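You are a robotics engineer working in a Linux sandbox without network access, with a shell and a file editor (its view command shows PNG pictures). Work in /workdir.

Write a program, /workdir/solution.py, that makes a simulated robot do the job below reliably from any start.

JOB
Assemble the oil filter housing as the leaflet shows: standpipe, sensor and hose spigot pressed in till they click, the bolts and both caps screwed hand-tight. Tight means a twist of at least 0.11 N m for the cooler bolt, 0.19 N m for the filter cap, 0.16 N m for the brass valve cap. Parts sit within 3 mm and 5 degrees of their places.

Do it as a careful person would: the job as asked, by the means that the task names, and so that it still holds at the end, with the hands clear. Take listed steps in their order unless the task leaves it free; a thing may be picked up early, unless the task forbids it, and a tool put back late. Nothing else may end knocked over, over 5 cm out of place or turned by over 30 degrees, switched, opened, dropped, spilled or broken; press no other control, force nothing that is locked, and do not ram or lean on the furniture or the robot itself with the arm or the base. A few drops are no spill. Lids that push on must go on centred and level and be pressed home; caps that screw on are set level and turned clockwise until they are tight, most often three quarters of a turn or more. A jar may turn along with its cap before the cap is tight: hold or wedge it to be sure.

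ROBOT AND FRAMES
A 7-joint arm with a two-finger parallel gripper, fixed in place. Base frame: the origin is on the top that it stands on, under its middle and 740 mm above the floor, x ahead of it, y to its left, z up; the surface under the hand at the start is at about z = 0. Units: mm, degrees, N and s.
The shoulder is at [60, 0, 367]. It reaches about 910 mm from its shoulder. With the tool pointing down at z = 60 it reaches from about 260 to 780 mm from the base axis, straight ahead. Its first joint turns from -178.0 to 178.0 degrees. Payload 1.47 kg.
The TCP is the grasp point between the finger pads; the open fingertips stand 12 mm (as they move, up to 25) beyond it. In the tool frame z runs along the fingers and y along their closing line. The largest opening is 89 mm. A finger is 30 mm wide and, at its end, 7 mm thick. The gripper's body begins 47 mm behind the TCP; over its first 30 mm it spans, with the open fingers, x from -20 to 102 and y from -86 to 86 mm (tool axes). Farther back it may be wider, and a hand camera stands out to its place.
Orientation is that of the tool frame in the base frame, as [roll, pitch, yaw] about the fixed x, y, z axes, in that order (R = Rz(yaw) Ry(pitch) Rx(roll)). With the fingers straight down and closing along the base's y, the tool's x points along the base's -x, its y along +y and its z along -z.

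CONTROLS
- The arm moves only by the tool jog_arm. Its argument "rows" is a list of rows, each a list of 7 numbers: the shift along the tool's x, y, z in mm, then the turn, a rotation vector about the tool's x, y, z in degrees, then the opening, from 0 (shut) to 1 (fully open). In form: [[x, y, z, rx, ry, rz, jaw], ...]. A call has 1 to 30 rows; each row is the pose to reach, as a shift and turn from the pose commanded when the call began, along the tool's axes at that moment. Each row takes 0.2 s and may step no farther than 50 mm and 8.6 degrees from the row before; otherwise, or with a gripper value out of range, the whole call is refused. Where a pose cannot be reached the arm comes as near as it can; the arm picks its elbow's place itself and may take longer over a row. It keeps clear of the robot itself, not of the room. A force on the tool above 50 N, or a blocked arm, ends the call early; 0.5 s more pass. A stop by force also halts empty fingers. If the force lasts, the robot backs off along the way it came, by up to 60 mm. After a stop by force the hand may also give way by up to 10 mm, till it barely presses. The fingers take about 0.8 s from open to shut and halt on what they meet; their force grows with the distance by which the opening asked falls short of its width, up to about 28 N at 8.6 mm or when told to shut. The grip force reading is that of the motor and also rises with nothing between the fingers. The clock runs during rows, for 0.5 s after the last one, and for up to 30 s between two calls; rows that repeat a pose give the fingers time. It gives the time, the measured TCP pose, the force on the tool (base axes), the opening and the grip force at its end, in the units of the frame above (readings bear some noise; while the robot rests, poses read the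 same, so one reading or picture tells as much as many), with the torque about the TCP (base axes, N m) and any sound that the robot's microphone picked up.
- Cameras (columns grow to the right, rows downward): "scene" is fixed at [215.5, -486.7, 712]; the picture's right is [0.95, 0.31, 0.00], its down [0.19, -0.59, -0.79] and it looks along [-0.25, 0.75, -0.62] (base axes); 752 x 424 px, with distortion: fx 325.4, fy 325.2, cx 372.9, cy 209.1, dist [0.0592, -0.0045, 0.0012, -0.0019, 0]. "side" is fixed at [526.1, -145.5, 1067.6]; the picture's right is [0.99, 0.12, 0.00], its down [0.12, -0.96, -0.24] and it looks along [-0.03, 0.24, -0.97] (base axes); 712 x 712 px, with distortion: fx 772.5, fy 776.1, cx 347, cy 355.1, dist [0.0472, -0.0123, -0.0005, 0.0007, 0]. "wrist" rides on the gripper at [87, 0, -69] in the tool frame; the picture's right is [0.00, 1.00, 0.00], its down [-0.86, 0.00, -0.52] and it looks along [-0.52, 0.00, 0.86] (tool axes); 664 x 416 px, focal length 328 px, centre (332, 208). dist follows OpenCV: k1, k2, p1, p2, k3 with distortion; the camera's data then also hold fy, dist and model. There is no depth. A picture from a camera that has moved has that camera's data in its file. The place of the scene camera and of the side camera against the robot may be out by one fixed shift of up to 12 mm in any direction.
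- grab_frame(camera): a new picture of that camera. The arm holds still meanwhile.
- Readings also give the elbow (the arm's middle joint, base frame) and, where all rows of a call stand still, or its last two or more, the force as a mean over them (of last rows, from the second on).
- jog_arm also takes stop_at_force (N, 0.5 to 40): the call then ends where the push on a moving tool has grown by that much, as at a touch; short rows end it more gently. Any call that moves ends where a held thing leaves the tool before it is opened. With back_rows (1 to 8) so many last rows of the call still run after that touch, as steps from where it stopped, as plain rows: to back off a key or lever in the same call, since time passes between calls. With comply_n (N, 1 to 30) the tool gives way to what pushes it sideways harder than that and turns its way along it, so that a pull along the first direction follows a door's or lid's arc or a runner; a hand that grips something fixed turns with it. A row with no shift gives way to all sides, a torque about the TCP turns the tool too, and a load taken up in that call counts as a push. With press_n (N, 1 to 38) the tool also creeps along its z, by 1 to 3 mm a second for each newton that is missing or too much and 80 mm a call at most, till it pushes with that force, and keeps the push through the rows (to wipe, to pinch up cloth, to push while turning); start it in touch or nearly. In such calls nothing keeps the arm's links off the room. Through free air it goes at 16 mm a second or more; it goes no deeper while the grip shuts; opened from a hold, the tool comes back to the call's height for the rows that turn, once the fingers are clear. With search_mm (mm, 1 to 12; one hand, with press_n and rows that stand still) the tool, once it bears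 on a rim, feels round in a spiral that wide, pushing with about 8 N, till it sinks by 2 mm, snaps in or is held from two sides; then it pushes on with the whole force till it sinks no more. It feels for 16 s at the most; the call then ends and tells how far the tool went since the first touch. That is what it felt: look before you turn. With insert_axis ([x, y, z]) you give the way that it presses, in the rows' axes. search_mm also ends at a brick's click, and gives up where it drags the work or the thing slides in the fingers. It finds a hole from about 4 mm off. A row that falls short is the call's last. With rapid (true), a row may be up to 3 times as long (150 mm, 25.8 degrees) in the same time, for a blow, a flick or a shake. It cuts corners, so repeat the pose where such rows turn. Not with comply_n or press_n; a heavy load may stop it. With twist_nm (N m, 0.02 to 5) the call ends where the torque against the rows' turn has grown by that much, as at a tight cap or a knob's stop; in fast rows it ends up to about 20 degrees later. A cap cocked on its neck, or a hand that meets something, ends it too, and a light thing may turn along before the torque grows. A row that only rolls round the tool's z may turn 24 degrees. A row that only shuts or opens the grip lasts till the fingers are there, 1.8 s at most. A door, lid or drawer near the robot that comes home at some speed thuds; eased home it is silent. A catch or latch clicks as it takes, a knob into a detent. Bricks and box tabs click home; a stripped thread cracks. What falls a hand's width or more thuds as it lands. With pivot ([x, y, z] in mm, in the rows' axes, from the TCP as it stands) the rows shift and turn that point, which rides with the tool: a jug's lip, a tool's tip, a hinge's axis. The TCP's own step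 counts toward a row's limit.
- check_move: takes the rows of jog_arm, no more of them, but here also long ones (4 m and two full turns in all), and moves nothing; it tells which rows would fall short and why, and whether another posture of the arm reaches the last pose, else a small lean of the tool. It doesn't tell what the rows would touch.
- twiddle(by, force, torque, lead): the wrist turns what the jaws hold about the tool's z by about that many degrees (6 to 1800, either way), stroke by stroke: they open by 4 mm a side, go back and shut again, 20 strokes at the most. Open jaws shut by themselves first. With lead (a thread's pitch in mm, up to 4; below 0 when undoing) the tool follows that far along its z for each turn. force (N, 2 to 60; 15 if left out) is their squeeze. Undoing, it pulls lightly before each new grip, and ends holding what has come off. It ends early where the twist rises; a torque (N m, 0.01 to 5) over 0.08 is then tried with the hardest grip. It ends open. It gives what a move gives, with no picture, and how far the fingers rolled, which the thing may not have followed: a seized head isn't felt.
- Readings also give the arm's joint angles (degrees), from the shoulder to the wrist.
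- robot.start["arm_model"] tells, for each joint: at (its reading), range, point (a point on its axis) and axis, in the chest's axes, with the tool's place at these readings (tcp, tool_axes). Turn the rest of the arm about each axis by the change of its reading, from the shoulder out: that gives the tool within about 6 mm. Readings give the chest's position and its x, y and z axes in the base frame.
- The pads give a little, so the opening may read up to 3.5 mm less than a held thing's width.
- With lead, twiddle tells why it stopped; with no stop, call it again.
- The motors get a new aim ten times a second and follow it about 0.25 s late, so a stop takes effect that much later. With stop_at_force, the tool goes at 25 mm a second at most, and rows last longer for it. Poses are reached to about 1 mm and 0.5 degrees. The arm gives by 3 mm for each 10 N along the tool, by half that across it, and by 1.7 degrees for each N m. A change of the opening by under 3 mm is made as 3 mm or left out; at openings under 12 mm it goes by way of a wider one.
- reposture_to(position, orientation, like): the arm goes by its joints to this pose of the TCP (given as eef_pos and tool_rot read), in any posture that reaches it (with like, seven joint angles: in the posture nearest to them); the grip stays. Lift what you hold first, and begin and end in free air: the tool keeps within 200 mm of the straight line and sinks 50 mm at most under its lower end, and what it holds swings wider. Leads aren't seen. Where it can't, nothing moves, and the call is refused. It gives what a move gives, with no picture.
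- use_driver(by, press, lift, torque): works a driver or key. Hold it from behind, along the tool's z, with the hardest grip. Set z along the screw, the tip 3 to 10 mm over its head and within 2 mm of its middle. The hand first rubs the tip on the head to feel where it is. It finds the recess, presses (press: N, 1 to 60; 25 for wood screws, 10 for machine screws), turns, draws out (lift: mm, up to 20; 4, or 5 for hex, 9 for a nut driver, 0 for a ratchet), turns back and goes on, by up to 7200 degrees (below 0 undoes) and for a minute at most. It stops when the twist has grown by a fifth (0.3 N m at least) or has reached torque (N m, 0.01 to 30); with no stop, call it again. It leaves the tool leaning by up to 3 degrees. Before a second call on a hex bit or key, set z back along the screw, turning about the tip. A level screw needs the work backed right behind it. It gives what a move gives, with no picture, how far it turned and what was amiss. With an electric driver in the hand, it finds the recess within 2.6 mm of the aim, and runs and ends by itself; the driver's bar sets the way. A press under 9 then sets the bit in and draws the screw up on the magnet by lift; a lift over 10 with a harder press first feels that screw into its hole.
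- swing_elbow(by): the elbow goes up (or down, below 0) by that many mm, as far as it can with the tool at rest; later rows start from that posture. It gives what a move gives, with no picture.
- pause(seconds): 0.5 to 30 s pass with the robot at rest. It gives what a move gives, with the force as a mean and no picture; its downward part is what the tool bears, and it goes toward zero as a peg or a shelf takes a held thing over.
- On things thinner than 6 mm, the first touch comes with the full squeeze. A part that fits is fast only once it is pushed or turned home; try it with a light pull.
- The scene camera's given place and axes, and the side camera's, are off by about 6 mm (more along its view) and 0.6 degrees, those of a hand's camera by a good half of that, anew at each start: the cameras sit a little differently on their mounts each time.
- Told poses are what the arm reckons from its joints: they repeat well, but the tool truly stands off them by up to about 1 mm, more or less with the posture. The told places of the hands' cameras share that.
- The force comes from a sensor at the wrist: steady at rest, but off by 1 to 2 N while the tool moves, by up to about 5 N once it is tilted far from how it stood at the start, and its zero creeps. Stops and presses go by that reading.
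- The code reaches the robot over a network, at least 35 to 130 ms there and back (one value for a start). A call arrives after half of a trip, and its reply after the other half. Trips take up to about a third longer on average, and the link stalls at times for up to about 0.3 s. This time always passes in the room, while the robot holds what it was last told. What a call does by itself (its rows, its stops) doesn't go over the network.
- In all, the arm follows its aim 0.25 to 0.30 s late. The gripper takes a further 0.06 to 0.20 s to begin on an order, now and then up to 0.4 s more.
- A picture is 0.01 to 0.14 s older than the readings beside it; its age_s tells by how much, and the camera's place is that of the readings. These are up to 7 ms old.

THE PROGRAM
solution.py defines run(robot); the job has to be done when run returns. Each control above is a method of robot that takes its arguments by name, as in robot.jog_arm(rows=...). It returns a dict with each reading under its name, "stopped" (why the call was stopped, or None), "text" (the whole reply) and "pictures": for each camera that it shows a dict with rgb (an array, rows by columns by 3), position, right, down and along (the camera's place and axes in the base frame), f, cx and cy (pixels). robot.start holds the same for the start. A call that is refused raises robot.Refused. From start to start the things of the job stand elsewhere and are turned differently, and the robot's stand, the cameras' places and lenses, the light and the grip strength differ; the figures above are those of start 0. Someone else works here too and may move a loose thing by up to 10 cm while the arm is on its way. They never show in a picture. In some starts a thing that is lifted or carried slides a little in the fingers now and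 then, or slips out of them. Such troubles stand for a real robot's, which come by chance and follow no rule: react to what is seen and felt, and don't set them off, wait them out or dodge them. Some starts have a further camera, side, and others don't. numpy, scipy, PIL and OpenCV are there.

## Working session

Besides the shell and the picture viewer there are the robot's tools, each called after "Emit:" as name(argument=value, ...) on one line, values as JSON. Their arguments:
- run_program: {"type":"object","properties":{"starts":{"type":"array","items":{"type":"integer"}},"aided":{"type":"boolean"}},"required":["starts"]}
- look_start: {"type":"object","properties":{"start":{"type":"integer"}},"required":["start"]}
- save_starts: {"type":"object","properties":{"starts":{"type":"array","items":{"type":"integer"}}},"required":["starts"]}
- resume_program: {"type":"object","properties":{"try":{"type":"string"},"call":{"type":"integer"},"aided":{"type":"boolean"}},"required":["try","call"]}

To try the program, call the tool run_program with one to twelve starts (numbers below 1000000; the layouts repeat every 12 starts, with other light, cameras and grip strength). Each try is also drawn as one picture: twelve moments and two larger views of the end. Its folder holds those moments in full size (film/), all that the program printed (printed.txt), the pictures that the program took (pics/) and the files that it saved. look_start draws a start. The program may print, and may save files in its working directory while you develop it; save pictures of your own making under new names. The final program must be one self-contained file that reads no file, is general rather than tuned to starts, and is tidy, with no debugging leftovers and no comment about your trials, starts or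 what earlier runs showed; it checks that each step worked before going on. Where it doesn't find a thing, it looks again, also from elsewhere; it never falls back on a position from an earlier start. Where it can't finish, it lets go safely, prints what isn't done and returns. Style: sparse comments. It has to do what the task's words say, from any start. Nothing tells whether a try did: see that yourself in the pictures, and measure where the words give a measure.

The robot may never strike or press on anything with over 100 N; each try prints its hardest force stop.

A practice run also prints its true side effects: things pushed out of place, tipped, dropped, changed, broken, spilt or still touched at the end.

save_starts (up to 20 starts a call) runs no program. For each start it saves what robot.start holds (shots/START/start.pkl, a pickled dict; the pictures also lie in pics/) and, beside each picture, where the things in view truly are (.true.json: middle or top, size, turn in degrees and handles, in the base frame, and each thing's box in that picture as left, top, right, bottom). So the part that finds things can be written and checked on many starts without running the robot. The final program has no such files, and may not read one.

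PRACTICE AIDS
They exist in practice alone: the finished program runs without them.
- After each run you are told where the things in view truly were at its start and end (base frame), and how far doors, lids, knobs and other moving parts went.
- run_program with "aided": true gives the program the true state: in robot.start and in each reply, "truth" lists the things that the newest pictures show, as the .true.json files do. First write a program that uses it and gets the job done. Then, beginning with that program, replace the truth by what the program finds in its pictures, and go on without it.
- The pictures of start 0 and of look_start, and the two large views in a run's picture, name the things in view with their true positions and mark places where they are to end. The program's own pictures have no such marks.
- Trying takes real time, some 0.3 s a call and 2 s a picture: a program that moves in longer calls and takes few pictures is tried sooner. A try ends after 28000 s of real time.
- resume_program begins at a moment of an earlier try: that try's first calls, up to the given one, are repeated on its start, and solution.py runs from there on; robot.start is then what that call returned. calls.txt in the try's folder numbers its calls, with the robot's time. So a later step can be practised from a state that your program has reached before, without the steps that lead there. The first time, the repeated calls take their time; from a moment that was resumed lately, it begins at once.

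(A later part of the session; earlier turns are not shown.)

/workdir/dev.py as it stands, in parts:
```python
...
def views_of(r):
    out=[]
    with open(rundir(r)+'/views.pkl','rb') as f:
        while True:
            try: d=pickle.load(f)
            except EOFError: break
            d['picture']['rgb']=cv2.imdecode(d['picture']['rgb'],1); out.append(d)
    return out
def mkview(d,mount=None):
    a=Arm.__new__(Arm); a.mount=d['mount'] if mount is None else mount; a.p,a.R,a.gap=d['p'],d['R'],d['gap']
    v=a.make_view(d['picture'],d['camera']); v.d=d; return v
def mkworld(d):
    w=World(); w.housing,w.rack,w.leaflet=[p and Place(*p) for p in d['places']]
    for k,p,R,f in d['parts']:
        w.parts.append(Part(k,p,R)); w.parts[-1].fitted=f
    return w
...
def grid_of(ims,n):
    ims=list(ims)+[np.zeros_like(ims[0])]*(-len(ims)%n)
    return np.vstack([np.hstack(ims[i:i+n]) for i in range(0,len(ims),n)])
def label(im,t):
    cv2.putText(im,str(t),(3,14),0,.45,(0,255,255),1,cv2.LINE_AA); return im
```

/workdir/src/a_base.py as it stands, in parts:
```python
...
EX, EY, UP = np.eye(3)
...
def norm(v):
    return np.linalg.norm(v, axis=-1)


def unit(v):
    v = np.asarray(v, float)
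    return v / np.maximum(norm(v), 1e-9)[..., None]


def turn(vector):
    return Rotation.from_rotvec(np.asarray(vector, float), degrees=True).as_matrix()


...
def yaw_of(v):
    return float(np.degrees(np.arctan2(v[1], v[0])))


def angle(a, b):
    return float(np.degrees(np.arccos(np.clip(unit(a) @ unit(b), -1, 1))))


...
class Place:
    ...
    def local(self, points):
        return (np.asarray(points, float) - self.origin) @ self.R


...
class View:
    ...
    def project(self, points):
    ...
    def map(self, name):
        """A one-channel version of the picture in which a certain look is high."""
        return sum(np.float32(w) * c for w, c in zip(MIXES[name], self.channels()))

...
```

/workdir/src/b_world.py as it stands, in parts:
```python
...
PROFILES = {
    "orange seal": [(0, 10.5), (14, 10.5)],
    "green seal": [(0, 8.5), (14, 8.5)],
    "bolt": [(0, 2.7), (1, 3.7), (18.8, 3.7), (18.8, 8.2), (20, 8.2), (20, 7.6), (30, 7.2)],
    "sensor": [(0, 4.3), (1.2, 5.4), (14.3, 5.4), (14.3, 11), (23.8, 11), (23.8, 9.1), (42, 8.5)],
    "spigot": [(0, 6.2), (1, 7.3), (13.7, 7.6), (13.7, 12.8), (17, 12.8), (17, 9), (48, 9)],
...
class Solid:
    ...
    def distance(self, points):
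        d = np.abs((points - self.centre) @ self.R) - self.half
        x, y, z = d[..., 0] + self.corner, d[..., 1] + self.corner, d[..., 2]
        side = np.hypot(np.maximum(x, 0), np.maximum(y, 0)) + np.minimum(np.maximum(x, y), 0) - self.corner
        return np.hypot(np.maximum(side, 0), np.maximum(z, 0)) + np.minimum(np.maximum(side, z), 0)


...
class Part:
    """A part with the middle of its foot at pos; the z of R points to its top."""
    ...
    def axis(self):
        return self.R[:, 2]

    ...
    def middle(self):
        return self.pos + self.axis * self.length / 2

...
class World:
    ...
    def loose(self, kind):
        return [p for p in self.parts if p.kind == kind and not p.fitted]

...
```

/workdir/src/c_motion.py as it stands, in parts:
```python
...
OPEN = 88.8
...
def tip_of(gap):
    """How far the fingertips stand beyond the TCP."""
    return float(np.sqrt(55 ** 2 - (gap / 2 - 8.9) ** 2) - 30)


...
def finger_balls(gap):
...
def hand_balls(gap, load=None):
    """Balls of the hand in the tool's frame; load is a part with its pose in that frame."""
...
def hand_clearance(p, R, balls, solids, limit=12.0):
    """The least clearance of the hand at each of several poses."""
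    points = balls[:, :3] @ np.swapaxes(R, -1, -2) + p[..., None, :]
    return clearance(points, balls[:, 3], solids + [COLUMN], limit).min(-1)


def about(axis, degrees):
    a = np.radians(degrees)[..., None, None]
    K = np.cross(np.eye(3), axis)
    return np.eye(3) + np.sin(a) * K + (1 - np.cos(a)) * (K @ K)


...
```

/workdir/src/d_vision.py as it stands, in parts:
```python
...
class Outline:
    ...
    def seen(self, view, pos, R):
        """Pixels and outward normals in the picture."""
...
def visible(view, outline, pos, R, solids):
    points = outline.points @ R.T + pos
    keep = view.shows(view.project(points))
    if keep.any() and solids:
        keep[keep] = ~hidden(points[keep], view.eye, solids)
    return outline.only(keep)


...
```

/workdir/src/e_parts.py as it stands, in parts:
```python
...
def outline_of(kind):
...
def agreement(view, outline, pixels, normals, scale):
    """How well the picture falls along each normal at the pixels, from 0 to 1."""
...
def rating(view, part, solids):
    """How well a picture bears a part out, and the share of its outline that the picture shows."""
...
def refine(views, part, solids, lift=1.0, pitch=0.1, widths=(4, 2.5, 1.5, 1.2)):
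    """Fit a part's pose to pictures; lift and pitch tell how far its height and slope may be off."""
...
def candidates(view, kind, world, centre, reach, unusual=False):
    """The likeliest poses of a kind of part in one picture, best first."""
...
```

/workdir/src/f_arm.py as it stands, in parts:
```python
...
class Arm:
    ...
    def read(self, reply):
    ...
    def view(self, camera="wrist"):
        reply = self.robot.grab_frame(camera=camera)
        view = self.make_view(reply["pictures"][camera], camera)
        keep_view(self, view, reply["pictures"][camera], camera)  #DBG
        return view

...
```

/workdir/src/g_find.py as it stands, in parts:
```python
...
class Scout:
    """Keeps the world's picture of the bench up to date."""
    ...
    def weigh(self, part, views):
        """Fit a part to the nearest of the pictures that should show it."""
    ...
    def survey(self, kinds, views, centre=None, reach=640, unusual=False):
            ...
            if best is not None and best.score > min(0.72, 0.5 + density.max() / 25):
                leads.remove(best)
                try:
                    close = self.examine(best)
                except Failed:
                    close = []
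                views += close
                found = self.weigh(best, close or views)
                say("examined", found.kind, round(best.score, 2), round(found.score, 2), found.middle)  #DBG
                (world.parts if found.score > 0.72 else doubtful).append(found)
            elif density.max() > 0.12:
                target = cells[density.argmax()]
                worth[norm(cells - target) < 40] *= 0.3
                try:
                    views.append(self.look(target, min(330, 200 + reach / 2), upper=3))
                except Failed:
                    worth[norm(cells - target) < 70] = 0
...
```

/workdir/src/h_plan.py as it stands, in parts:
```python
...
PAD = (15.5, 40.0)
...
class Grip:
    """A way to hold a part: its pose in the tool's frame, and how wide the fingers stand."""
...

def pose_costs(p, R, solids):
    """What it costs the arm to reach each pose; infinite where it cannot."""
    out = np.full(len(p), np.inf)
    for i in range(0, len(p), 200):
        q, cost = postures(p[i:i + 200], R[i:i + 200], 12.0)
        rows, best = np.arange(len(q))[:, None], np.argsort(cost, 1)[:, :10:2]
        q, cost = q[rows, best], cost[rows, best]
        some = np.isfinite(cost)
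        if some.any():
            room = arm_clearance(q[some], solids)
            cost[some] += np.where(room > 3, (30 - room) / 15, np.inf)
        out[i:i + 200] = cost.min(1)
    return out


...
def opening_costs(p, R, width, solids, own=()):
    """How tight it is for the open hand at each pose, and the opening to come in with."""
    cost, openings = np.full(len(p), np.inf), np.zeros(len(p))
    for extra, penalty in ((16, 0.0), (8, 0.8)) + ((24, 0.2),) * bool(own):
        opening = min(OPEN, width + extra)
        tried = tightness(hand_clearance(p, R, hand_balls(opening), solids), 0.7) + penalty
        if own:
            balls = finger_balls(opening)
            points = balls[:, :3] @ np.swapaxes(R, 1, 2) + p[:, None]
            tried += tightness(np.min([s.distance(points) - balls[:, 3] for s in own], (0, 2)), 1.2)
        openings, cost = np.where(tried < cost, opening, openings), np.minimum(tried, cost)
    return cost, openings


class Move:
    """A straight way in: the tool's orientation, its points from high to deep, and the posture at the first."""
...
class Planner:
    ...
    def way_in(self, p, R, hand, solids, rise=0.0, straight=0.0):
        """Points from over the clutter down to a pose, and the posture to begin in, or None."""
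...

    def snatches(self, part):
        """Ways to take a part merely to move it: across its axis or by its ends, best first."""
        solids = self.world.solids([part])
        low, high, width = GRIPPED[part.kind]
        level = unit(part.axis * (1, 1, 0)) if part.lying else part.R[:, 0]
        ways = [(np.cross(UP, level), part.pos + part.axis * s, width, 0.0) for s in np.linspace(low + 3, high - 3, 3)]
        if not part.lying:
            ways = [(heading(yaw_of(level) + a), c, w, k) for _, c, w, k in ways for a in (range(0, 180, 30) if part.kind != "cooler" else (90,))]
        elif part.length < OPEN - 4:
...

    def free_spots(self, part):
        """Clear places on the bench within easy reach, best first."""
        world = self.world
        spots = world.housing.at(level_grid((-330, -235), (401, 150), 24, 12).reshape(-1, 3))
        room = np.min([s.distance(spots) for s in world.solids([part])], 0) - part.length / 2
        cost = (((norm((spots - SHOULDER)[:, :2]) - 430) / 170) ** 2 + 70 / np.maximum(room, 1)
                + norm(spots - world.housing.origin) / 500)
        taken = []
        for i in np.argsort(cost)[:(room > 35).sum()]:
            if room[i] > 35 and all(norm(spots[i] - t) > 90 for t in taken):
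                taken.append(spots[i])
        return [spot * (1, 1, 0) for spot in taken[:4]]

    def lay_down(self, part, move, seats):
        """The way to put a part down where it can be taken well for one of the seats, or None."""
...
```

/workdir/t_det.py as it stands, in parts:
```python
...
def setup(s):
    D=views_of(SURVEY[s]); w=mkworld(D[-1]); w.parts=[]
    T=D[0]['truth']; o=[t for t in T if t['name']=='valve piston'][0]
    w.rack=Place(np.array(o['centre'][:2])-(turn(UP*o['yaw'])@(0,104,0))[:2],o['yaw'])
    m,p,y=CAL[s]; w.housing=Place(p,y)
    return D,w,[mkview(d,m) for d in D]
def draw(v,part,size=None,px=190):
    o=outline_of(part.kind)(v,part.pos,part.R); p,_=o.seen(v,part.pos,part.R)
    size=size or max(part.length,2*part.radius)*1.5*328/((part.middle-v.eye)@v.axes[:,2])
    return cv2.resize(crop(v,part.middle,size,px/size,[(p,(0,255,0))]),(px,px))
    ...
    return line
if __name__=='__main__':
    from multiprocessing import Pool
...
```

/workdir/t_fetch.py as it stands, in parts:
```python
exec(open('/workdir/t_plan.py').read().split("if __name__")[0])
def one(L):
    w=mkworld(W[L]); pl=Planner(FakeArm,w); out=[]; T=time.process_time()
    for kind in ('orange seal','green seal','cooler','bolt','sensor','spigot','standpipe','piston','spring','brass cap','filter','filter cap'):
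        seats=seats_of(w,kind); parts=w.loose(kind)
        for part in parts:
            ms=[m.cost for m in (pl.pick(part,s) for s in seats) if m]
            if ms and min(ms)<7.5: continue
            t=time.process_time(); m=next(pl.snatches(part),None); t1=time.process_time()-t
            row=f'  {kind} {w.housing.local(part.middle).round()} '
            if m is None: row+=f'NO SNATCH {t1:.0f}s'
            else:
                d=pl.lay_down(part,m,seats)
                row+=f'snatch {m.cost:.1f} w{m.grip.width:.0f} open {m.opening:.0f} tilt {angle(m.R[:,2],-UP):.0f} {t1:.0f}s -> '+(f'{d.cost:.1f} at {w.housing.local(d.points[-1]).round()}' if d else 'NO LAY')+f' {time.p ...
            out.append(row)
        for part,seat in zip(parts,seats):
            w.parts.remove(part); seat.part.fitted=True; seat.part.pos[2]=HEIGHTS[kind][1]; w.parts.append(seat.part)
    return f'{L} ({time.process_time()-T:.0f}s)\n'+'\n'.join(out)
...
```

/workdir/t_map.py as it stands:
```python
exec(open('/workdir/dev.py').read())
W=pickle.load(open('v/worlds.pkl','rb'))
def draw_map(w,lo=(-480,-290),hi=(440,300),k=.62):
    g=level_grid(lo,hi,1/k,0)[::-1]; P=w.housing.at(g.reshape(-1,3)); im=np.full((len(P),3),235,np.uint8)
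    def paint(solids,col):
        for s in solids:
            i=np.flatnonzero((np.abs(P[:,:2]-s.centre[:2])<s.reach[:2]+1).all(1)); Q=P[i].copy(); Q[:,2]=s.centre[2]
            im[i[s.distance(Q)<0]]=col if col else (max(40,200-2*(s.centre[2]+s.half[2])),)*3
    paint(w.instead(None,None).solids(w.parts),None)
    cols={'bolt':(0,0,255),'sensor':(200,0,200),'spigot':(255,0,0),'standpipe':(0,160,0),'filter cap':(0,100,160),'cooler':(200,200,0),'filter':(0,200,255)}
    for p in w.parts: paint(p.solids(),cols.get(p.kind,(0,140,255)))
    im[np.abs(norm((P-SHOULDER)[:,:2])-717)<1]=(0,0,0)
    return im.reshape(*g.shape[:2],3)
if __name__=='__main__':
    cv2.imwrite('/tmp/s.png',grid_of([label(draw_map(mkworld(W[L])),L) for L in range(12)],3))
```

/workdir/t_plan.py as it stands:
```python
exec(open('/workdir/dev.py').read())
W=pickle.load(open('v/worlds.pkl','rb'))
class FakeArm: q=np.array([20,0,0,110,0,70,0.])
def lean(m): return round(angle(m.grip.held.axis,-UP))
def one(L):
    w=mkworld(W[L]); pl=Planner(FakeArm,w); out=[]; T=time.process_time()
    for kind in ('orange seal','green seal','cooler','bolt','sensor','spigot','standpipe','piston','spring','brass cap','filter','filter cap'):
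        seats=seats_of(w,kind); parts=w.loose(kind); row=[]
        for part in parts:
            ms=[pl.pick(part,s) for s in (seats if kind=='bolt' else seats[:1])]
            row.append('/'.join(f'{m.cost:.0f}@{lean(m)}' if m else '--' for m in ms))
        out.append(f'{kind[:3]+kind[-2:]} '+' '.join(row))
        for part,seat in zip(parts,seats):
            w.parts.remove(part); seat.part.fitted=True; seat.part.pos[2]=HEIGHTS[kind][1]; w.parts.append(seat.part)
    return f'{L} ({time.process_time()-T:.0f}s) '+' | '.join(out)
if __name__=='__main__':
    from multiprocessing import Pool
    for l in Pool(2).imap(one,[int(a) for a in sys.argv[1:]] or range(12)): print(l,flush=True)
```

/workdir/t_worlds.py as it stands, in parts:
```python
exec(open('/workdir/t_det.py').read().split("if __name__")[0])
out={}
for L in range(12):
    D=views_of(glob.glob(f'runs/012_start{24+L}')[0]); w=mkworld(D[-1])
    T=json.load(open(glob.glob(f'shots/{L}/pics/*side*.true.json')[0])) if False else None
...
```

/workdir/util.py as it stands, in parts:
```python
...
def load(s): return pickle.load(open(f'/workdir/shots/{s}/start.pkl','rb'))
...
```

View /tmp/s.png

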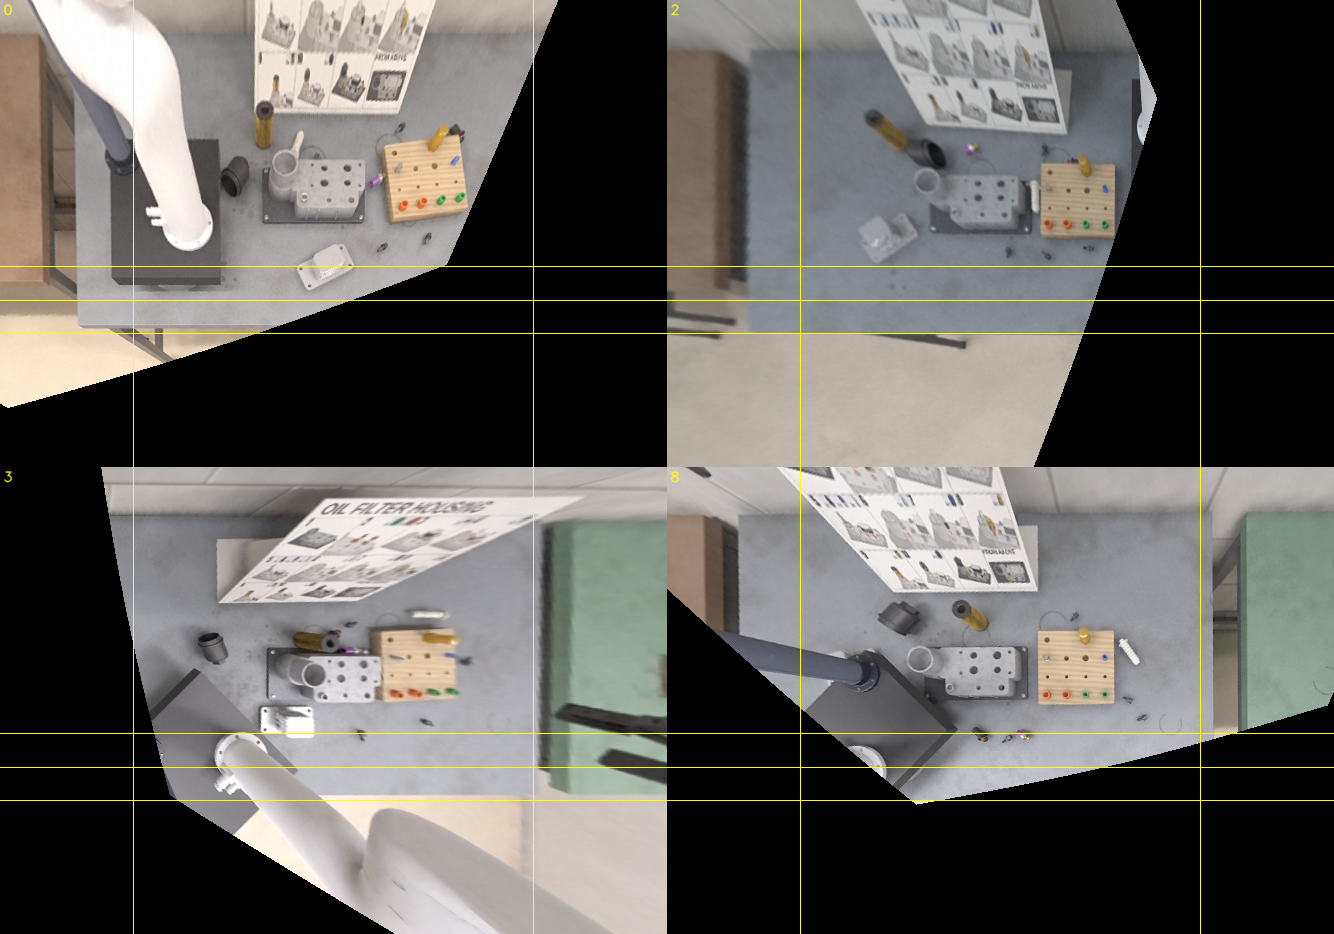

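```bash
cd /workdir && export OMP_NUM_THREADS=1 && python3 - <<'EOF'
s=open('src/h_plan.py').read()
a=s.index('    def snatches(self, part):'); b=s.index('    def free_spots')
s=s[:a]+'''    def snatch(self, part):
        """The way to take a round part merely to move it, or None."""
        solids, options = self.world.solids([part]), []
        near = [s for s in solids if s.distance(part.middle) < 240]
        for batch in range(14):
            p, R, width, cost = pinches(part, self.arm.rng, 1500, min(1.0, 0.35 + 0.2 * batch))
            for size in np.unique(width):
                i = np.flatnonzero(width == size)
                i = i[hand_clearance(p[i], R[i], finger_balls(min(OPEN, size + 5)), near, 2.0) > 0.7]
                i = i[np.argsort(cost[i])[:150]]
                if len(i):
                    tight, openings = opening_costs(p[i], R[i], size, near, part.solids())
                    total = cost[i] + tight
                    free = np.isfinite(total)
                    total[free] += pose_costs(p[i][free], R[i][free], solids)
                    options += [(c, size, p[j], R[j], o) for c, j, o in zip(total, i, openings) if np.isfinite(c)]
            if len(options) > 25 and min(o[0] for o in options) < 2.5 + batch / 2:
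                break
        for cost, width, p, R, opening in sorted(options, key=lambda o: o[0])[:60]:
            grip = Grip(Part(part.kind, R.T @ (part.pos - p), R.T @ part.R), width)
            way = self.way_in(p, R, hand_balls(opening, grip.held), solids, 0, 8)
            if way is not None:
                return Move(grip, R, *way, opening, cost)
        return None

'''+s[b:]
a=s.index('def pose_costs')
s=s[:a]+'''def pinches(part, rng, count, daring):
    """Random tool poses at which the pads close on a round part's sides or ends: p, R, width and cost."""
    profile = np.array(PROFILES[part.kind])
    heights = np.arange(0.5, part.length, 1.0)
    radii = np.interp(heights, *profile.T)
    ends = (rng.random(count) < 0.3) & part.lying & (part.length < OPEN - 4)
    skew, tilt, roll, x, y = rng.uniform(-1, 1, (5, count)) * np.array([(22, 48, 28, 16, 5)]).T * daring
    yaw = yaw_of(part.axis) + 90 * ends + 180 * rng.integers(2, size=count) if part.lying else rng.uniform(0, 360, count)
    R = about(UP, yaw + skew) @ turn(EY * 180) @ about(EY, tilt) @ about(EX, roll)
    station = np.where(ends, part.length / 2, rng.uniform(0, part.length, count))
    depth = 2 + rng.random(count) ** 2 * part.radius
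    origin = part.pos + part.axis * station[:, None] - (R @ np.column_stack([x, y, -depth])[..., None])[..., 0]
    line = (part.pos + part.axis * heights[:, None] - origin[:, None]) @ R
    outside = np.hypot(np.maximum(np.abs(line[..., 0]) - PAD[0], 0), np.maximum(line[..., 2], 0))
    covered = (np.abs(line[..., 0]) < PAD[0] - 1) & (line[..., 2] < -1.9)
    radius = (radii * covered).max(1)
    touch = covered & (radii > radius[:, None] - 1.3)
    bulge = np.sqrt(np.maximum(0, radii ** 2 - np.maximum(outside - 1, 0) ** 2)) * (outside < 12)
    sides = touch.any(1) & (bulge.max(1) < radius + 1.3)
    good = np.where(ends, covered[:, 0] & covered[:, -1], sides)
    width = np.where(ends, np.ceil(part.length + part.radius * np.abs(np.radians(skew)) + 0.5), 2 * np.round(radius))
    reach = np.where(ends, 0, np.abs(touch @ heights / np.maximum(touch.sum(1), 1) - part.length / 2))
    cost = (np.abs(tilt) / 50 + np.abs(roll) / 15 + np.abs(skew) / 10 + np.abs(y) / 6 + 5 / depth + reach / 30
            + np.where(ends, 0.6 + (x / 12) ** 2, 3 / np.maximum(touch.sum(1), 2)))
    good &= width < OPEN - 2
    tips = np.array([tip_of(w) for w in width[good]])
    return origin[good] - R[good, :, 2] * tips[:, None], R[good], width[good], cost[good]


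'''+s[a:]
s=s.replace("""    for extra, penalty in ((16, 0.0), (8, 0.8)) + ((24, 0.2),) * bool(own):""","""    for extra, penalty in ((16, 0.0), (8, 0.8)) + ((24, 0.2), (5, 1.5)) * bool(own):""")
s=s.replace("for s in own], (0, 2)), 1.2)","for s in own], (0, 2)), 0.8)")
open('src/h_plan.py','w').write(s)
s=open('t_fetch.py').read().replace("next(pl.snatches(part),None)","pl.snatch(part)").replace("d=pl.lay_down(part,m,seats)","d=pl.lay_down(part,m,seats) if LAY else None").replace("def one","LAY=0\ndef one").replace("tilt {angle(m.R[:,2],-UP):.0f}","tilt {angle(m.R[:,2],-UP):.0f} held {m.grip.held.middle-UP*tip_of(m.grip.width)}")
open('t_fetch.py','w').write(s)
s=open('t_plan.py').read().replace("70,0.])","70,0.]); rng=np.random.default_rng(0)")
open('t_plan.py','w').write(s)
EOF
time python3 t_fetch.py | sed 's/-> NO LAY.*//'
```

```text
0 (6s)
  bolt [197. 167.   9.] snatch 2.6 w31 open 47 tilt 1 held [-4.62 -1.57 -5.58] 0s 
  sensor [134.  20.  11.] snatch 2.4 w22 open 38 tilt 1 held [ 7.27  2.43 -7.58] 0s 
  spigot [363. 146.  11.] NO SNATCH 1s
1 (6s)
  bolt [42. 93.  8.] snatch 2.6 w31 open 47 tilt 2 held [-0.11  0.22 -4.57] 0s 
  spigot [ -28. -177.   11.] snatch 2.5 w49 open 73 tilt 2 held [-6.03 -0.77 -6.36] 0s 
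2 (6s)
  bolt [135. 147.   9.] snatch 2.3 w31 open 47 tilt 1 held [-2.88  0.48 -5.92] 0s 
  spigot [234. 107.  11.] snatch 4.2 w50 open 66 tilt 1 held [-6.6  -4.52 -7.79] 0s 
  standpipe [114.   6.  13.] snatch 3.8 w85 open 89 tilt 17 held [-4.44 -0.39 -4.23] 0s 
3 (8s)
  bolt [400.  21.   8.] snatch 4.4 w16 open 32 tilt 44 held [-6.1  -3.53  2.83] 0s 
  sensor [30. 54. 19.] snatch 3.2 w43 open 59 tilt 7 held [-8.95 -0.46 -5.18] 1s 
4 (6s)
  bolt [25. 58. 15.] snatch 6.8 w8 open 24 tilt 25 held [-20.93  -1.91  -5.59] 1s 
  bolt [381.  -5.   7.] snatch 5.0 w31 open 47 tilt 39 held [-13.    -0.88  -3.7 ] 1s 
  sensor [-13.  77.  11.] snatch 3.1 w43 open 67 tilt 4 held [-4.04 -0.39 -6.24] 0s 
  spigot [140. 122.  12.] snatch 2.0 w49 open 65 tilt 3 held [ 1.49  0.29 -8.24] 0s 
5 (6s)
  bolt [117. 130.   9.] snatch 2.4 w16 open 32 tilt 1 held [ 1.95  0.94 -5.85] 0s 
  sensor [ 360. -138.   11.] snatch 1.9 w22 open 38 tilt 5 held [-7.27 -0.2  -3.93] 0s 
6 (7s)
  bolt [ 402. -185.    7.] snatch 2.7 w31 open 47 tilt 0 held [-5.44  0.18 -5.75] 0s 
  sensor [-81. 114.  11.] snatch 1.8 w22 open 38 tilt 1 held [-9.08 -0.03 -7.83] 0s 
7 (6s)
  bolt [277. 199.   8.] snatch 3.7 w16 open 32 tilt 5 held [ 8.11  0.89 -5.11] 0s 
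  bolt [98. -7. 10.] snatch 4.2 w16 open 32 tilt 2 held [-15.67  -0.49  -6.48] 0s 
  sensor [64. 80. 11.] snatch 2.2 w22 open 38 tilt 7 held [-4.87 -0.52 -6.05] 0s 
  standpipe [418.   7.  14.] snatch 3.2 w20 open 36 tilt 33 held [-14.92   0.26 -13.08] 0s 
8 (7s)
  bolt [  36. -213.    8.] snatch 2.8 w16 open 40 tilt 1 held [ 7.99 -1.16 -5.88] 0s 
  bolt [ 431. -156.    7.] snatch 2.8 w31 open 47 tilt 3 held [ 5.11  0.57 -4.56] 0s 
  spigot [ -38. -199.   11.] snatch 3.4 w26 open 42 tilt 16 held [10.43 -0.18 -1.81] 0s 
  standpipe [395.  38.  14.] snatch 1.9 w20 open 36 tilt 6 held [ 0.96  0.07 -7.3 ] 0s 
9 (7s)
  bolt [ -64. -111.    8.] snatch 5.1 w16 open 32 tilt 14 held [ 0.13  0.11 -2.73] 0s 
  bolt [202. 262.   8.] snatch 3.7 w16 open 32 tilt 26 held [-5.89 -1.39 -2.51] 0s 
  sensor [405. -24.  11.] snatch 4.0 w43 open 59 tilt 30 held [ 5.3   2.79 -3.79] 0s 
  spigot [ 101. -105.   13.] snatch 3.3 w26 open 42 tilt 4 held [17.56 -0.55 -0.97] 0s 
  standpipe [116. -23.  14.] snatch 4.2 w85 open 89 tilt 9 held [-5.11 -0.51 -4.39] 0s 
  filter cap [-151.   91.   31.] snatch 2.1 w58 open 74 tilt 10 held [  3.13   1.6  -18.85] 0s 
10 (6s)
  bolt [-40.  81.   9.] snatch 3.9 w32 open 56 tilt 9 held [ 4.14  0.47 -3.58] 0s 
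  spigot [ -27. -187.   10.] snatch 3.4 w50 open 74 tilt 8 held [-2.46 -0.74 -6.78] 0s 
11 (7s)
  bolt [-136.  -48.   17.] NO SNATCH 0s
  bolt [ 360. -107.    8.] snatch 5.2 w31 open 47 tilt 45 held [-12.54   1.32  -5.06] 1s 
  bolt [-31.  80.   8.] snatch 2.6 w16 open 32 tilt 2 held [-6.03 -0.93 -4.84] 0s 
  bolt [246. 123.   8.] snatch 4.9 w16 open 40 tilt 28 held [15.5  -2.81 -7.54] 1s 
  sensor [ 256. -209.   11.] snatch 2.0 w22 open 38 tilt 3 held [ 4.13  0.23 -6.47] 0s 
real	0m39.280s
user	1m14.783s
sys	0m0.849s
```

```bash
cd /workdir && for s in 28 32 33 35; do echo "== $s"; grep -h "examined\|found\|ok " runs/012_start$s/printed.txt | sed 's/\[ */[/g; s/\.[0-9]* */ /3g; s/examined/ex/' | tr -s ' ' | tr '\n' ';' | cut -c1-1900; echo; done; grep -n -B3 -A3 "insert filter foot" runs/022*/trace.txt | cut -c1-260
```

```text
== 28
[20] found sensor 0.85 5 [442.67 311 11 ];[20] found orange seal 0.88 5 [596.6 158 32 ];[20] found orange seal 0.9 3 [650.39 152 32 ];[20] found piston 0.92 5 [607.56 261 34 ];[20] found cooler 0.89 2 [235.51 375 24 ];[20] found spigot 0.86 3 [595.18 356 12 ];[20] found filter cap 0.83 3 [297.36 91 29 ];[20] found standpipe 0.84 3 [608.13 58 12 ];[20] found bolt 0.94 2 [570.48 -13 7 ];[20] found green seal 0.92 2 [704.34 146 30 ];[20] found green seal 0.91 1 [757.47 141 33 ];[20] found bolt 0.9 2 [660.15 441 8 ];[20] found brass cap 0.85 2 [720.15 301 48 ];[26] ex bolt 0.84 0.86 [836 229 7 ];[26] found spring 0.87 2 [768.39 244 29 ];[31] ex filter 0.76 0.88 [371 358 36 ];[41] ex bolt 0.71 0.63 [1100 215 8 ];[49] ex bolt 0.65 0.27 [349 413 8 ];[49] ex bolt 0.64 0.62 [1097 334 8 ];[53] ex bolt 0.64 0.64 [316 281 13 ];[57] ex bolt 0.64 0.0 [300 286 12 ];[62] ex bolt 0.64 0.58 [310 131 8 ];[67] ex bolt 0.64 0.52 [718 336 7 ];[72] ex bolt 0.64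 0.6 [480 285 15 ];[76] ex bolt 0.64 0.66 [501 286 17 ];[80] ex bolt 0.63 0.0 [690 335 7 ];[87] ex bolt 0.62 0.57 [516 285 16 ];[92] ex bolt 0.62 0.6 [465 290 17 ];[96] ex bolt 0.62 0.32 [358 395 8 ];[101] ex bolt 0.77 0.77 [325 112 8 ];[101] ok True [] views 40 cpu 87;

== 32
[20] found brass cap 0.85 4 [192.23 621 46 ];[20] found orange seal 0.85 4 [225.77 434 33 ];[20] found orange seal 0.86 4 [263.95 473 34 ];[20] found spigot 0.86 3 [163.7 214 11 ];[20] found piston 0.95 1 [264.88 620 35 ];[20] found bolt 0.9 1 [115.28 649 7 ];[20] found bolt 0.85 5 [225.95 257 8 ];[20] found green seal 0.88 1 [301.98 510 32 ];[20] found standpipe 0.93 1 [300.93 688 14 ];[24] ex green seal 0.87 0.89 [340 549 32 ];[24] found bolt 0.89 2 [393.67 587 7 ];[24] found bolt 0.83 2 [464.08 577 7 ];[28] ex filter 0.76 0.89 [-71 443 36 ];[34] ex sensor 0.73 0.8 [253 300 11 ];[49] ex cooler 0.88 0.89 [-239 90 24 ];[72] found filter cap 0.82 3 [-213.07 305 29 ];[99] ok False ['spring'] views 25 cpu 73;

== 33
[20] found filter 0.97 4 [352.19 100 35 ];[20] found standpipe 0.91 5 [521.38 261 13 ];[20] found brass cap 0.85 2 [675.24 351 46 ];[20] found orange seal 0.85 4 [567.42 195 33 ];[20] found orange seal 0.86 3 [621.18 195 33 ];[20] found green seal 0.91 1 [729.51 195 32 ];[20] found green seal 0.9 3 [675.35 195 33 ];[20] found spigot 0.88 5 [506.81 179 12 ];[20] found piston 0.87 5 [567.15 300 34 ];[20] found cooler 0.9 2 [62.16 272 24 ];[20] found filter cap 0.83 5 [254.58 375 30 ];[25] ex sensor 0.85 0.86 [810 260 11 ];[30] ex bolt 0.86 0.83 [717 135 8 ];[34] ex spring 0.85 0.89 [729 299 29 ];[41] ex bolt 0.77 0.84 [341 172 8 ];[47] ex bolt 0.78 0.45 [33 209 8 ];[53] ex bolt 0.66 0.7 [276 330 16 ];[58] ex bolt 0.66 0.46 [77 226 8 ];[63] ex bolt 0.65 0.54 [324 336 15 ];[72] ex bolt 0.64 0.61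 [276 358 8 ];[77] ex bolt 0.63 0.47 [57 219 5 ];[84] ex bolt 0.63 0.43 [1047 300 8 ];[93] ex bolt 0.63 0.64 [289 333 13 ];[97] ex bolt 0.65 0.61 [459 336 16 ];[102] ex bolt 0.62 0.64 [373 189 13 ];[108] ex bolt 0.62 0.44 [1048 347 8 ];[115] ex bolt 0.61 0.63 [379 338 15 ];[122] ex bolt 0.6 0.64 [303 338 14 ];[129] ex bolt 0.6 0.43 [1047 268 8 ];[133] ex bolt 0.59 0.43 [1037 369 8 ];[140] ex bolt 0.59 0.0 [489 323 13 ];[145] ex bolt 0.59 0.44 [1045 248 8 ];[149] ex bolt 0.58 0.41 [1047 194 7 ];[153] ex bolt 0.57 0.44 [1045 323 9 ];[162] ex bolt 0.56 0.0 [216 203 14 ];[168] ex bolt 0.56 0.0 [125 321 3 ];[174] ex bolt 0.57 0.0 [231 374 8 ];[180] ex bolt 0.68 0.0 [579 384 7 ];[186] ex bolt 0.6 0.68 [313 335 15 ];[191] ex bolt 0.57 0.58 [476 335 13 ];[196] ex bolt 0.56 0.38 [506 244 6 ];[201] ex bolt 0.58 0.0 [505 278 7 ];[206] ex bolt 0.56 0.52 [442 333 14 ];[215] ex bolt 0.55 0.47 [133 314 10 ];[219] ex bolt 0.55 0.59 [399 336 13 ];[224] ex bolt 0.55 0.56 [416 337 15 ];[229] ex bolt 0.54 0.53 [-53 257 5 ];[237] ex bolt 0.54 0.47 [291 348 5 ];[242] ex bolt 0.54 0.42 [219 334 17 ];[249

== 35
[19] found spigot 0.94 5 [558.46 38 11 ];[19] found bolt 0.88 5 [473.37 315 7 ];[19] found piston 0.95 5 [627.35 183 34 ];[19] found orange seal 0.91 5 [681.08 79 33 ];[19] found orange seal 0.91 5 [627.21 79 33 ];[19] found green seal 0.91 1 [735.41 79 33 ];[19] found bolt 0.9 2 [749.96 358 7 ];[19] found cooler 0.93 1 [206.1 111 23 ];[19] found standpipe 0.93 1 [747. -16 13 ];[19] found green seal 0.92 1 [789.33 79 33 ];[25] ex bolt 0.87 0.83 [864 129 8 ];[25] found sensor 0.85 3 [760.76 27 11 ];[25] found spring 0.88 2 [789.4 183 28 ];[33] ex bolt 0.74 0.3 [161 259 7 ];[37] ex bolt 0.75 0.49 [19 282 7 ];[41] ex filter 0.75 0.81 [246 257 35 ];[46] ex bolt 0.73 0.7 [368 189 13 ];[49] found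 brass cap 0.87 5 [735.72 235 44 ];[54] ex bolt 0.71 0.56 [629 267 8 ];[60] ex bolt 0.7 0.53 [316 278 18 ];[60] ex bolt 0.69 0.72 [1148 311 8 ];[64] ex bolt 0.68 0.52 [352 285 15 ];[64] found filter cap 0.81 5 [51.15 308 31 ];[69] ex bolt 0.65 0.58 [724 267 7 ];[75] ex bolt 0.65 0.56 [568 286 17 ];[80] ex bolt 0.65 0.59 [461 289 14 ];[85] ex bolt 0.64 0.0 [602 266 15 ];[90] ex bolt 0.67 0.63 [616 267 8 ];[95] ex bolt 0.64 0.59 [507 290 16 ];[100] ex bolt 0.64 0.51 [433 290 16 ];[106] ex bolt 0.64 0.59 [153 133 5 ];[112] ex bolt 0.64 0.22 [473 -94 8 ];[119] ex bolt 0.63 0.48 [30 334 5 ];[127] ex bolt 0.62 0.24 [141 -136 8 ];[134] ex bolt 0.62 0.0 [787 266 7 ];[139] ex bolt 0.62 0.6 [582 284 16 ];[144] ex bolt 0.61 0.56 [771 267 8 ];[151] ex bolt 0.61 0.53 [365 285 16 ];[156] ex bolt 0.61 0.6 [539 286 16 ];[161] ex bolt 0.61 0.0 [412 287 12 ];[161] ex bolt 0.6 0.56 [1139 273 8 ];[161] ex bolt 0.6 0.61 [1139 198 8 ];[167] ex bolt 0.6 0.42 [737 -1 6 ];[171] ex bolt 0.59 0.55 [595 254 16 ];[177] ex bolt 0.59 0.36 [197 282 7 ];[183] ex bolt 0.59 0.43 [216 255 7 ];[189] ex bolt 0.62 0.6 [145 130 8 ];[194] ex bolt 0.59 0.55 [199 159 9 ];[198] ex bolt 0.58 0.64 [486 286 15 ];[202] ex bolt 0.

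46-585 995.1 jog_arm (array([-0.01,  0.  ,  4.  , -0.  ,  0.  , -0.  ,  0.  ]), 1) {} p [209.8 284.9 189.2] F [ 0.  -0.7  0.1] M [0.09, 0.01, 0.0] gap 46.8 27.3  
47-586 1001.8 jog_arm (array([-0.13,  0.  , 80.3 ,  0.  ,  0.  ,  0.  ,  0.  ]), 30) {'stop_at_force': 4} p [209.9 285.  109.4] F [ 0.1 -0.2  0. ] M [0.04, 0.02, 0.0] gap 46.8 27.8  mean force: [0.05, -0.31, -0.12]
48-## stop  
49:## insert filter foot [-145.13    0.25   43.7 ] F [ 0.1 -0.2  0. ] gap 46.8
50-587 1003.2 jog_arm (array([0.  , 0.  , 0.  , 0.  , 0.  , 0.  , 0.62]), 3) {} p [209.8 285.  109.4] F [ 0.  -0.5  0.5] M [0.07, 0.01, 0.0] gap 54.8 0.1  mean force: [-0.02, -0.37, 0.22]
51-588 1006.1 jog_arm (array([  0.16,   0.08, -84.3 ,   0.  ,   0.  ,   0.  ,   0.62]), 11) {} p [209.6 284.8 194.1] F [-0.2 -0.7  0.3] M [0.1, -0.02, -0.01] gap 54.8 0.1  
52-589 1006.9 jog_arm (array([ 0.  , -0.  , -4.  ,  0.  ,  0.  ,  0.  ,  0.62]), 1) {} p [209.8 285.1 198.2] F [-0.1 -0.4  0.5] M [0.06, -0.01, 0.0] gap 54.8 0.0  
```

```bash
cd /workdir && export OMP_NUM_THREADS=1 && cat > t_bolts.py <<'EOF'
exec(open('/workdir/t_det.py').read().split("if __name__")[0])
W=pickle.load(open('v/worlds.pkl','rb'))
def one(L):
    D=views_of(glob.glob(f'runs/012_start{24+L}')[0]); w=mkworld(W[L]); true=w.loose('bolt'); w.parts=[p for p in w.parts if p.kind!='bolt']
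    V=[mkview(d,D[-1]['mount']) for d in D][:60]; sc=Scout(None,w); out=[]
    for i,v in enumerate(V):
        if v.d['camera']!='wrist': continue
        for c in candidates(v,'bolt',w,w.housing.origin,640):
            if c.score<.55 or any(norm(c.middle-o['first'])<3 and c.axis@o['R'][:,2]>.9 for o in out): continue
            f=sc.weigh(c,V)
            if f.score<.5: continue
            t=min(true,key=lambda t:norm(t.middle-f.middle))
            out.append(dict(L=L,first=c.middle,lead=c.score,pos=f.pos,R=f.R,score=f.score,views=[V.index(x) for x in f.views],d=norm(t.middle-f.middle),a=angle(t.axis,f.axis)))
    return out
if __name__=='__main__':
    from multiprocessing import Pool
    cv2.setNumThreads(1)
    R=sum(Pool(2).map(one,range(12),1),[]); pickle.dump(R,open('v/bolts.pkl','wb')); print(len(R))
EOF
time python3 t_bolts.py
```

```text
628
real	3m45.072s
user	6m16.095s
sys	0m1.665s
```

```bash
cd /workdir && export OMP_NUM_THREADS=1 && cat > t_feat.py <<'EOF'
exec(open('/workdir/t_det.py').read().split("if __name__")[0])
W=pickle.load(open('v/worlds.pkl','rb')); B=pickle.load(open('v/bolts.pkl','rb'))
def feats(view,part,solids):
    full=outline_of(part.kind)(view,part.pos,part.R); o=visible(view,full,part.pos,part.R,solids)
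    if len(o)<8: return None
    px,n=o.seen(view,part.pos,part.R)
    def at(d): return agreement(view,o,px+d+np.array([-1.,0,1])[:,None,None]*n,n,1).max(0)
    a=at(0); u=view.project(part.middle+part.axis)-view.project(part.middle); un=unit(u); vn=np.array([un[1],-un[0]])
    sh=[at(u*s).mean() for s in (-14,-9,9,14)]
    wts=[np.maximum(0,n@d)**2 for d in (un,-un,vn,-vn)]
    sec=[(a@w+.5*a.mean())/(w.sum()+.5) for w in wts]
    return [a.mean(),np.mean(sh),max(sh),min(sec),np.mean(sec[:2]),np.prod(np.maximum(sec,.01))**.25,len(o)/len(full),norm(view.eye-part.middle)]
def one(L):
    D=views_of(glob.glob(f'runs/012_start{24+L}')[0]); w=mkworld(W[L]); w.parts=[p for p in w.parts if p.kind!='bolt']
    V=[mkview(d,D[-1]['mount']) for d in D][:60]; out=[]
    for b in B:
        if b['L']!=L: continue
        p=Part('bolt',b['pos'],b['R']); S=[s for s in w.solids() if s.distance(p.middle)<250]
        F=[f for f in (feats(V[i],p,S) for i in b['views']) if f]
        if F: out.append({**b,'F':np.array(F),'loc':w.housing.local(p.middle)})
    return out
if __name__=='__main__':
    from multiprocessing import Pool
    cv2.setNumThreads(1)
    pickle.dump(sum(Pool(2).map(one,range(12),1),[]),open('v/feat.pkl','wb'))
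EOF
time python3 t_feat.py; cat > /tmp/a.py <<'EOF'
import pickle,numpy as np
np.set_printoptions(precision=2,suppress=True,linewidth=170)
B=pickle.load(open('/workdir/v/feat.pkl','rb'))
for b in B: b['m']=b['F'][:,6]@b['F']/b['F'][:,6].sum()
T=[b for b in B if b['d']<3 and b['a']<15]; F=[b for b in B if b['d']>18]
best={}
for b in T:
    k=(b['L'],tuple((b['loc'][:2]/12).round()))
    if k not in best or b['score']>best[k]['score']: best[k]=b
T=list(best.values()); print(len(T),len(F))
for name,f in dict(mean=lambda m:m[0],dshift=lambda m:m[0]-m[1],half=lambda m:m[0]-.5*m[1],dmax=lambda m:m[0]-m[2],minsec=lambda m:m[3],ends=lambda m:m[4],geo=lambda m:m[5],mix=lambda m:m[5]-.5*m[1]).items():
    t=np.sort([f(b['m']) for b in T]); x=np.sort([f(b['m']) for b in F])[::-1]
    print(name,'true',t[:7],np.median(t).round(2),'false',x[:7],x[[20,50,100]])
f=lambda m:m[0]-m[1]
for b in sorted(T,key=lambda b:f(b['m']))[:5]+sorted(F,key=lambda b:-f(b['m']))[:8]: print(b['L'],b['loc'].round(),round(b['d']),b['m'],len(b['F']))
EOF
python3 /tmp/a.py
```

```text
50 472
mean true [0.69 0.69 0.72 0.73 0.79 0.8  0.8 ] 0.88 false [0.73 0.71 0.68 0.67 0.67 0.67 0.67] [0.64 0.61 0.59]
dshift true [0.15 0.2  0.26 0.27 0.33 0.34 0.34] 0.39 false [0.28 0.26 0.26 0.24 0.22 0.19 0.19] [0.12 0.09 0.07]
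half true [0.42 0.47 0.48 0.49 0.57 0.58 0.58] 0.63 false [0.46 0.46 0.45 0.43 0.43 0.43 0.41] [0.37 0.34 0.32]
dmax true [0.08 0.14 0.15 0.17 0.21 0.25 0.25] 0.31 false [0.21 0.2  0.2  0.18 0.16 0.11 0.11] [0.06 0.04 0.02]
minsec true [0.54 0.56 0.6  0.64 0.68 0.69 0.69] 0.8 false [0.56 0.54 0.54 0.53 0.53 0.51 0.51] [0.48 0.45 0.41]
ends true [0.6  0.65 0.69 0.7  0.78 0.78 0.79] 0.88 false [0.75 0.73 0.71 0.7  0.7  0.68 0.67] [0.6  0.55 0.5 ]
geo true [0.68 0.69 0.69 0.71 0.79 0.79 0.8 ] 0.88 false [0.68 0.66 0.66 0.65 0.65 0.64 0.63] [0.6  0.57 0.55]
mix true [0.4  0.45 0.46 0.48 0.56 0.57 0.58] 0.64 false [0.47 0.46 0.43 0.42 0.41 0.39 0.39] [0.34 0.31 0.28]
4 [25. 58. 16.] 1 [  0.69   0.54   0.61   0.56   0.65   0.68   0.96 210.09] 5
11 [-137.  -48.   16.] 1 [  0.73   0.53   0.58   0.64   0.69   0.71   0.83 238.51] 5
11 [246. 121.   9.] 2 [  0.72   0.46   0.58   0.54   0.6    0.69   0.95 212.82] 5
7 [96. -5.  9.] 3 [  0.69   0.42   0.52   0.6    0.7    0.69   0.79 247.99] 5
4 [ 115. -248.    7.] 0 [  0.94   0.61   0.68   0.92   0.95   0.95   0.93 424.7 ] 5
2 [-316. -260.    8.] 362 [  0.57   0.29   0.37   0.46   0.7    0.6    1.   407.13] 2
0 [-326. -262.    8.] 449 [  0.65   0.39   0.45   0.56   0.73   0.66   0.75 339.04] 2
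10 [-127.  -46.   16.] 154 [  0.67   0.41   0.46   0.26   0.55   0.56   0.8  323.47] 2
7 [-149.  -69.   16.] 254 [  0.63   0.39   0.45   0.49   0.58   0.6    1.   337.79] 1
0 [-326. -252.    8.] 441 [  0.63   0.4    0.52   0.5    0.71   0.63   0.77 338.31] 2
4 [164. 119.   9.] 97 [  0.61   0.42   0.5    0.47   0.68   0.59   0.62 227.4 ] 5
7 [-180.  -73.   16.] 286 [  0.64   0.46   0.49   0.54   0.67   0.66   0.79 358.99] 1
1 [-183.   48.   16.] 230 [  0.73   0.57   0.62   0.41   0.63   0.68   0.74 346.34] 1
real	0m7.578s
user	0m11.991s
sys	0m0.386s
```

```bash
cd /workdir && export OMP_NUM_THREADS=1 && cat > /tmp/a.py <<'EOF'
exec(open('/workdir/t_det.py').read().split("if __name__")[0])
W=pickle.load(open('v/worlds.pkl','rb'))
print([sorted(round(90-angle(p.axis,UP)) for p in mkworld(W[L]).loose('bolt')) for L in range(12)])
print({k:[round(90-angle(p.axis,UP)) for L in range(12) for p in mkworld(W[L]).loose(k)] for k in ('sensor','spigot','standpipe','filter cap')})
ims=[]
for L in (5,2,9,4):
    D,w0,V=setup(12+L); w=mkworld(W[L]); p=w.loose('filter cap')[0]; w.parts.remove(p)
    if L==5: V+=[mkview(d) for d in views_of('022') if d['camera']=='wrist' and d['load'] is None]
    V=[v for v in V if v.d['camera']=='wrist' and rating(v,p,w.solids())[1]>.6]; V.sort(key=lambda v:norm(v.eye-p.middle)); V=V[:4]
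    f=refine(V,p,w.solids(),2,6); print(L,f.middle-p.middle,f.middle[2],90-angle(f.axis,UP))
    ims+=[label(draw(v,f,px=330),f'{L} {norm(v.eye-f.middle):.0f} {rating(v,f,w.solids())[0]:.2f}') for v in V]+[np.zeros((330,330,3),np.uint8)]*(4-len(V))
cv2.imwrite('/tmp/s.png',grid_of(ims,4))
EOF
python3 /tmp/a.py
```

```text
[[-4, -3, 0, 1], [-1, -1, 0, 0], [-4, -3, -1, 2], [0, 0, 2, 2], [-4, 0, 2, 4], [-1, -1, 1, 9], [0, 1, 1, 2], [-15, 0, 0, 14], [-1, 0, 0, 1], [-1, 0, 0, 16], [-9, -2, -2, 0], [-1, -1, -1, 0]]
{'sensor': [-8, -9, -8, -7, -7, -6, -5, -8, -7, -6, -5, -5], 'spigot': [-7, -6, -8, -7, -7, -7, -7, -7, -7, -7, -7, -7], 'standpipe': [-4, -4, -4, -4, -4, -4, -4, -4, -4, -5, -5, -4], 'filter cap': [-5, -4, -4, -3, -3, -5, -5, -3, 0, -4, -4, -3]}
5 [-0.03  0.8  -0.95] 29.65568452405485 -4.116291118696182
2 [-0.53  0.31  1.37] 30.599359152179623 -4.066144133713209
9 [0.92 0.42 0.84] 31.757850999425397 -3.646946539798421
4 [-0.39 -0.18 -0.45] 28.998582424569463 -5.557267898383145
```

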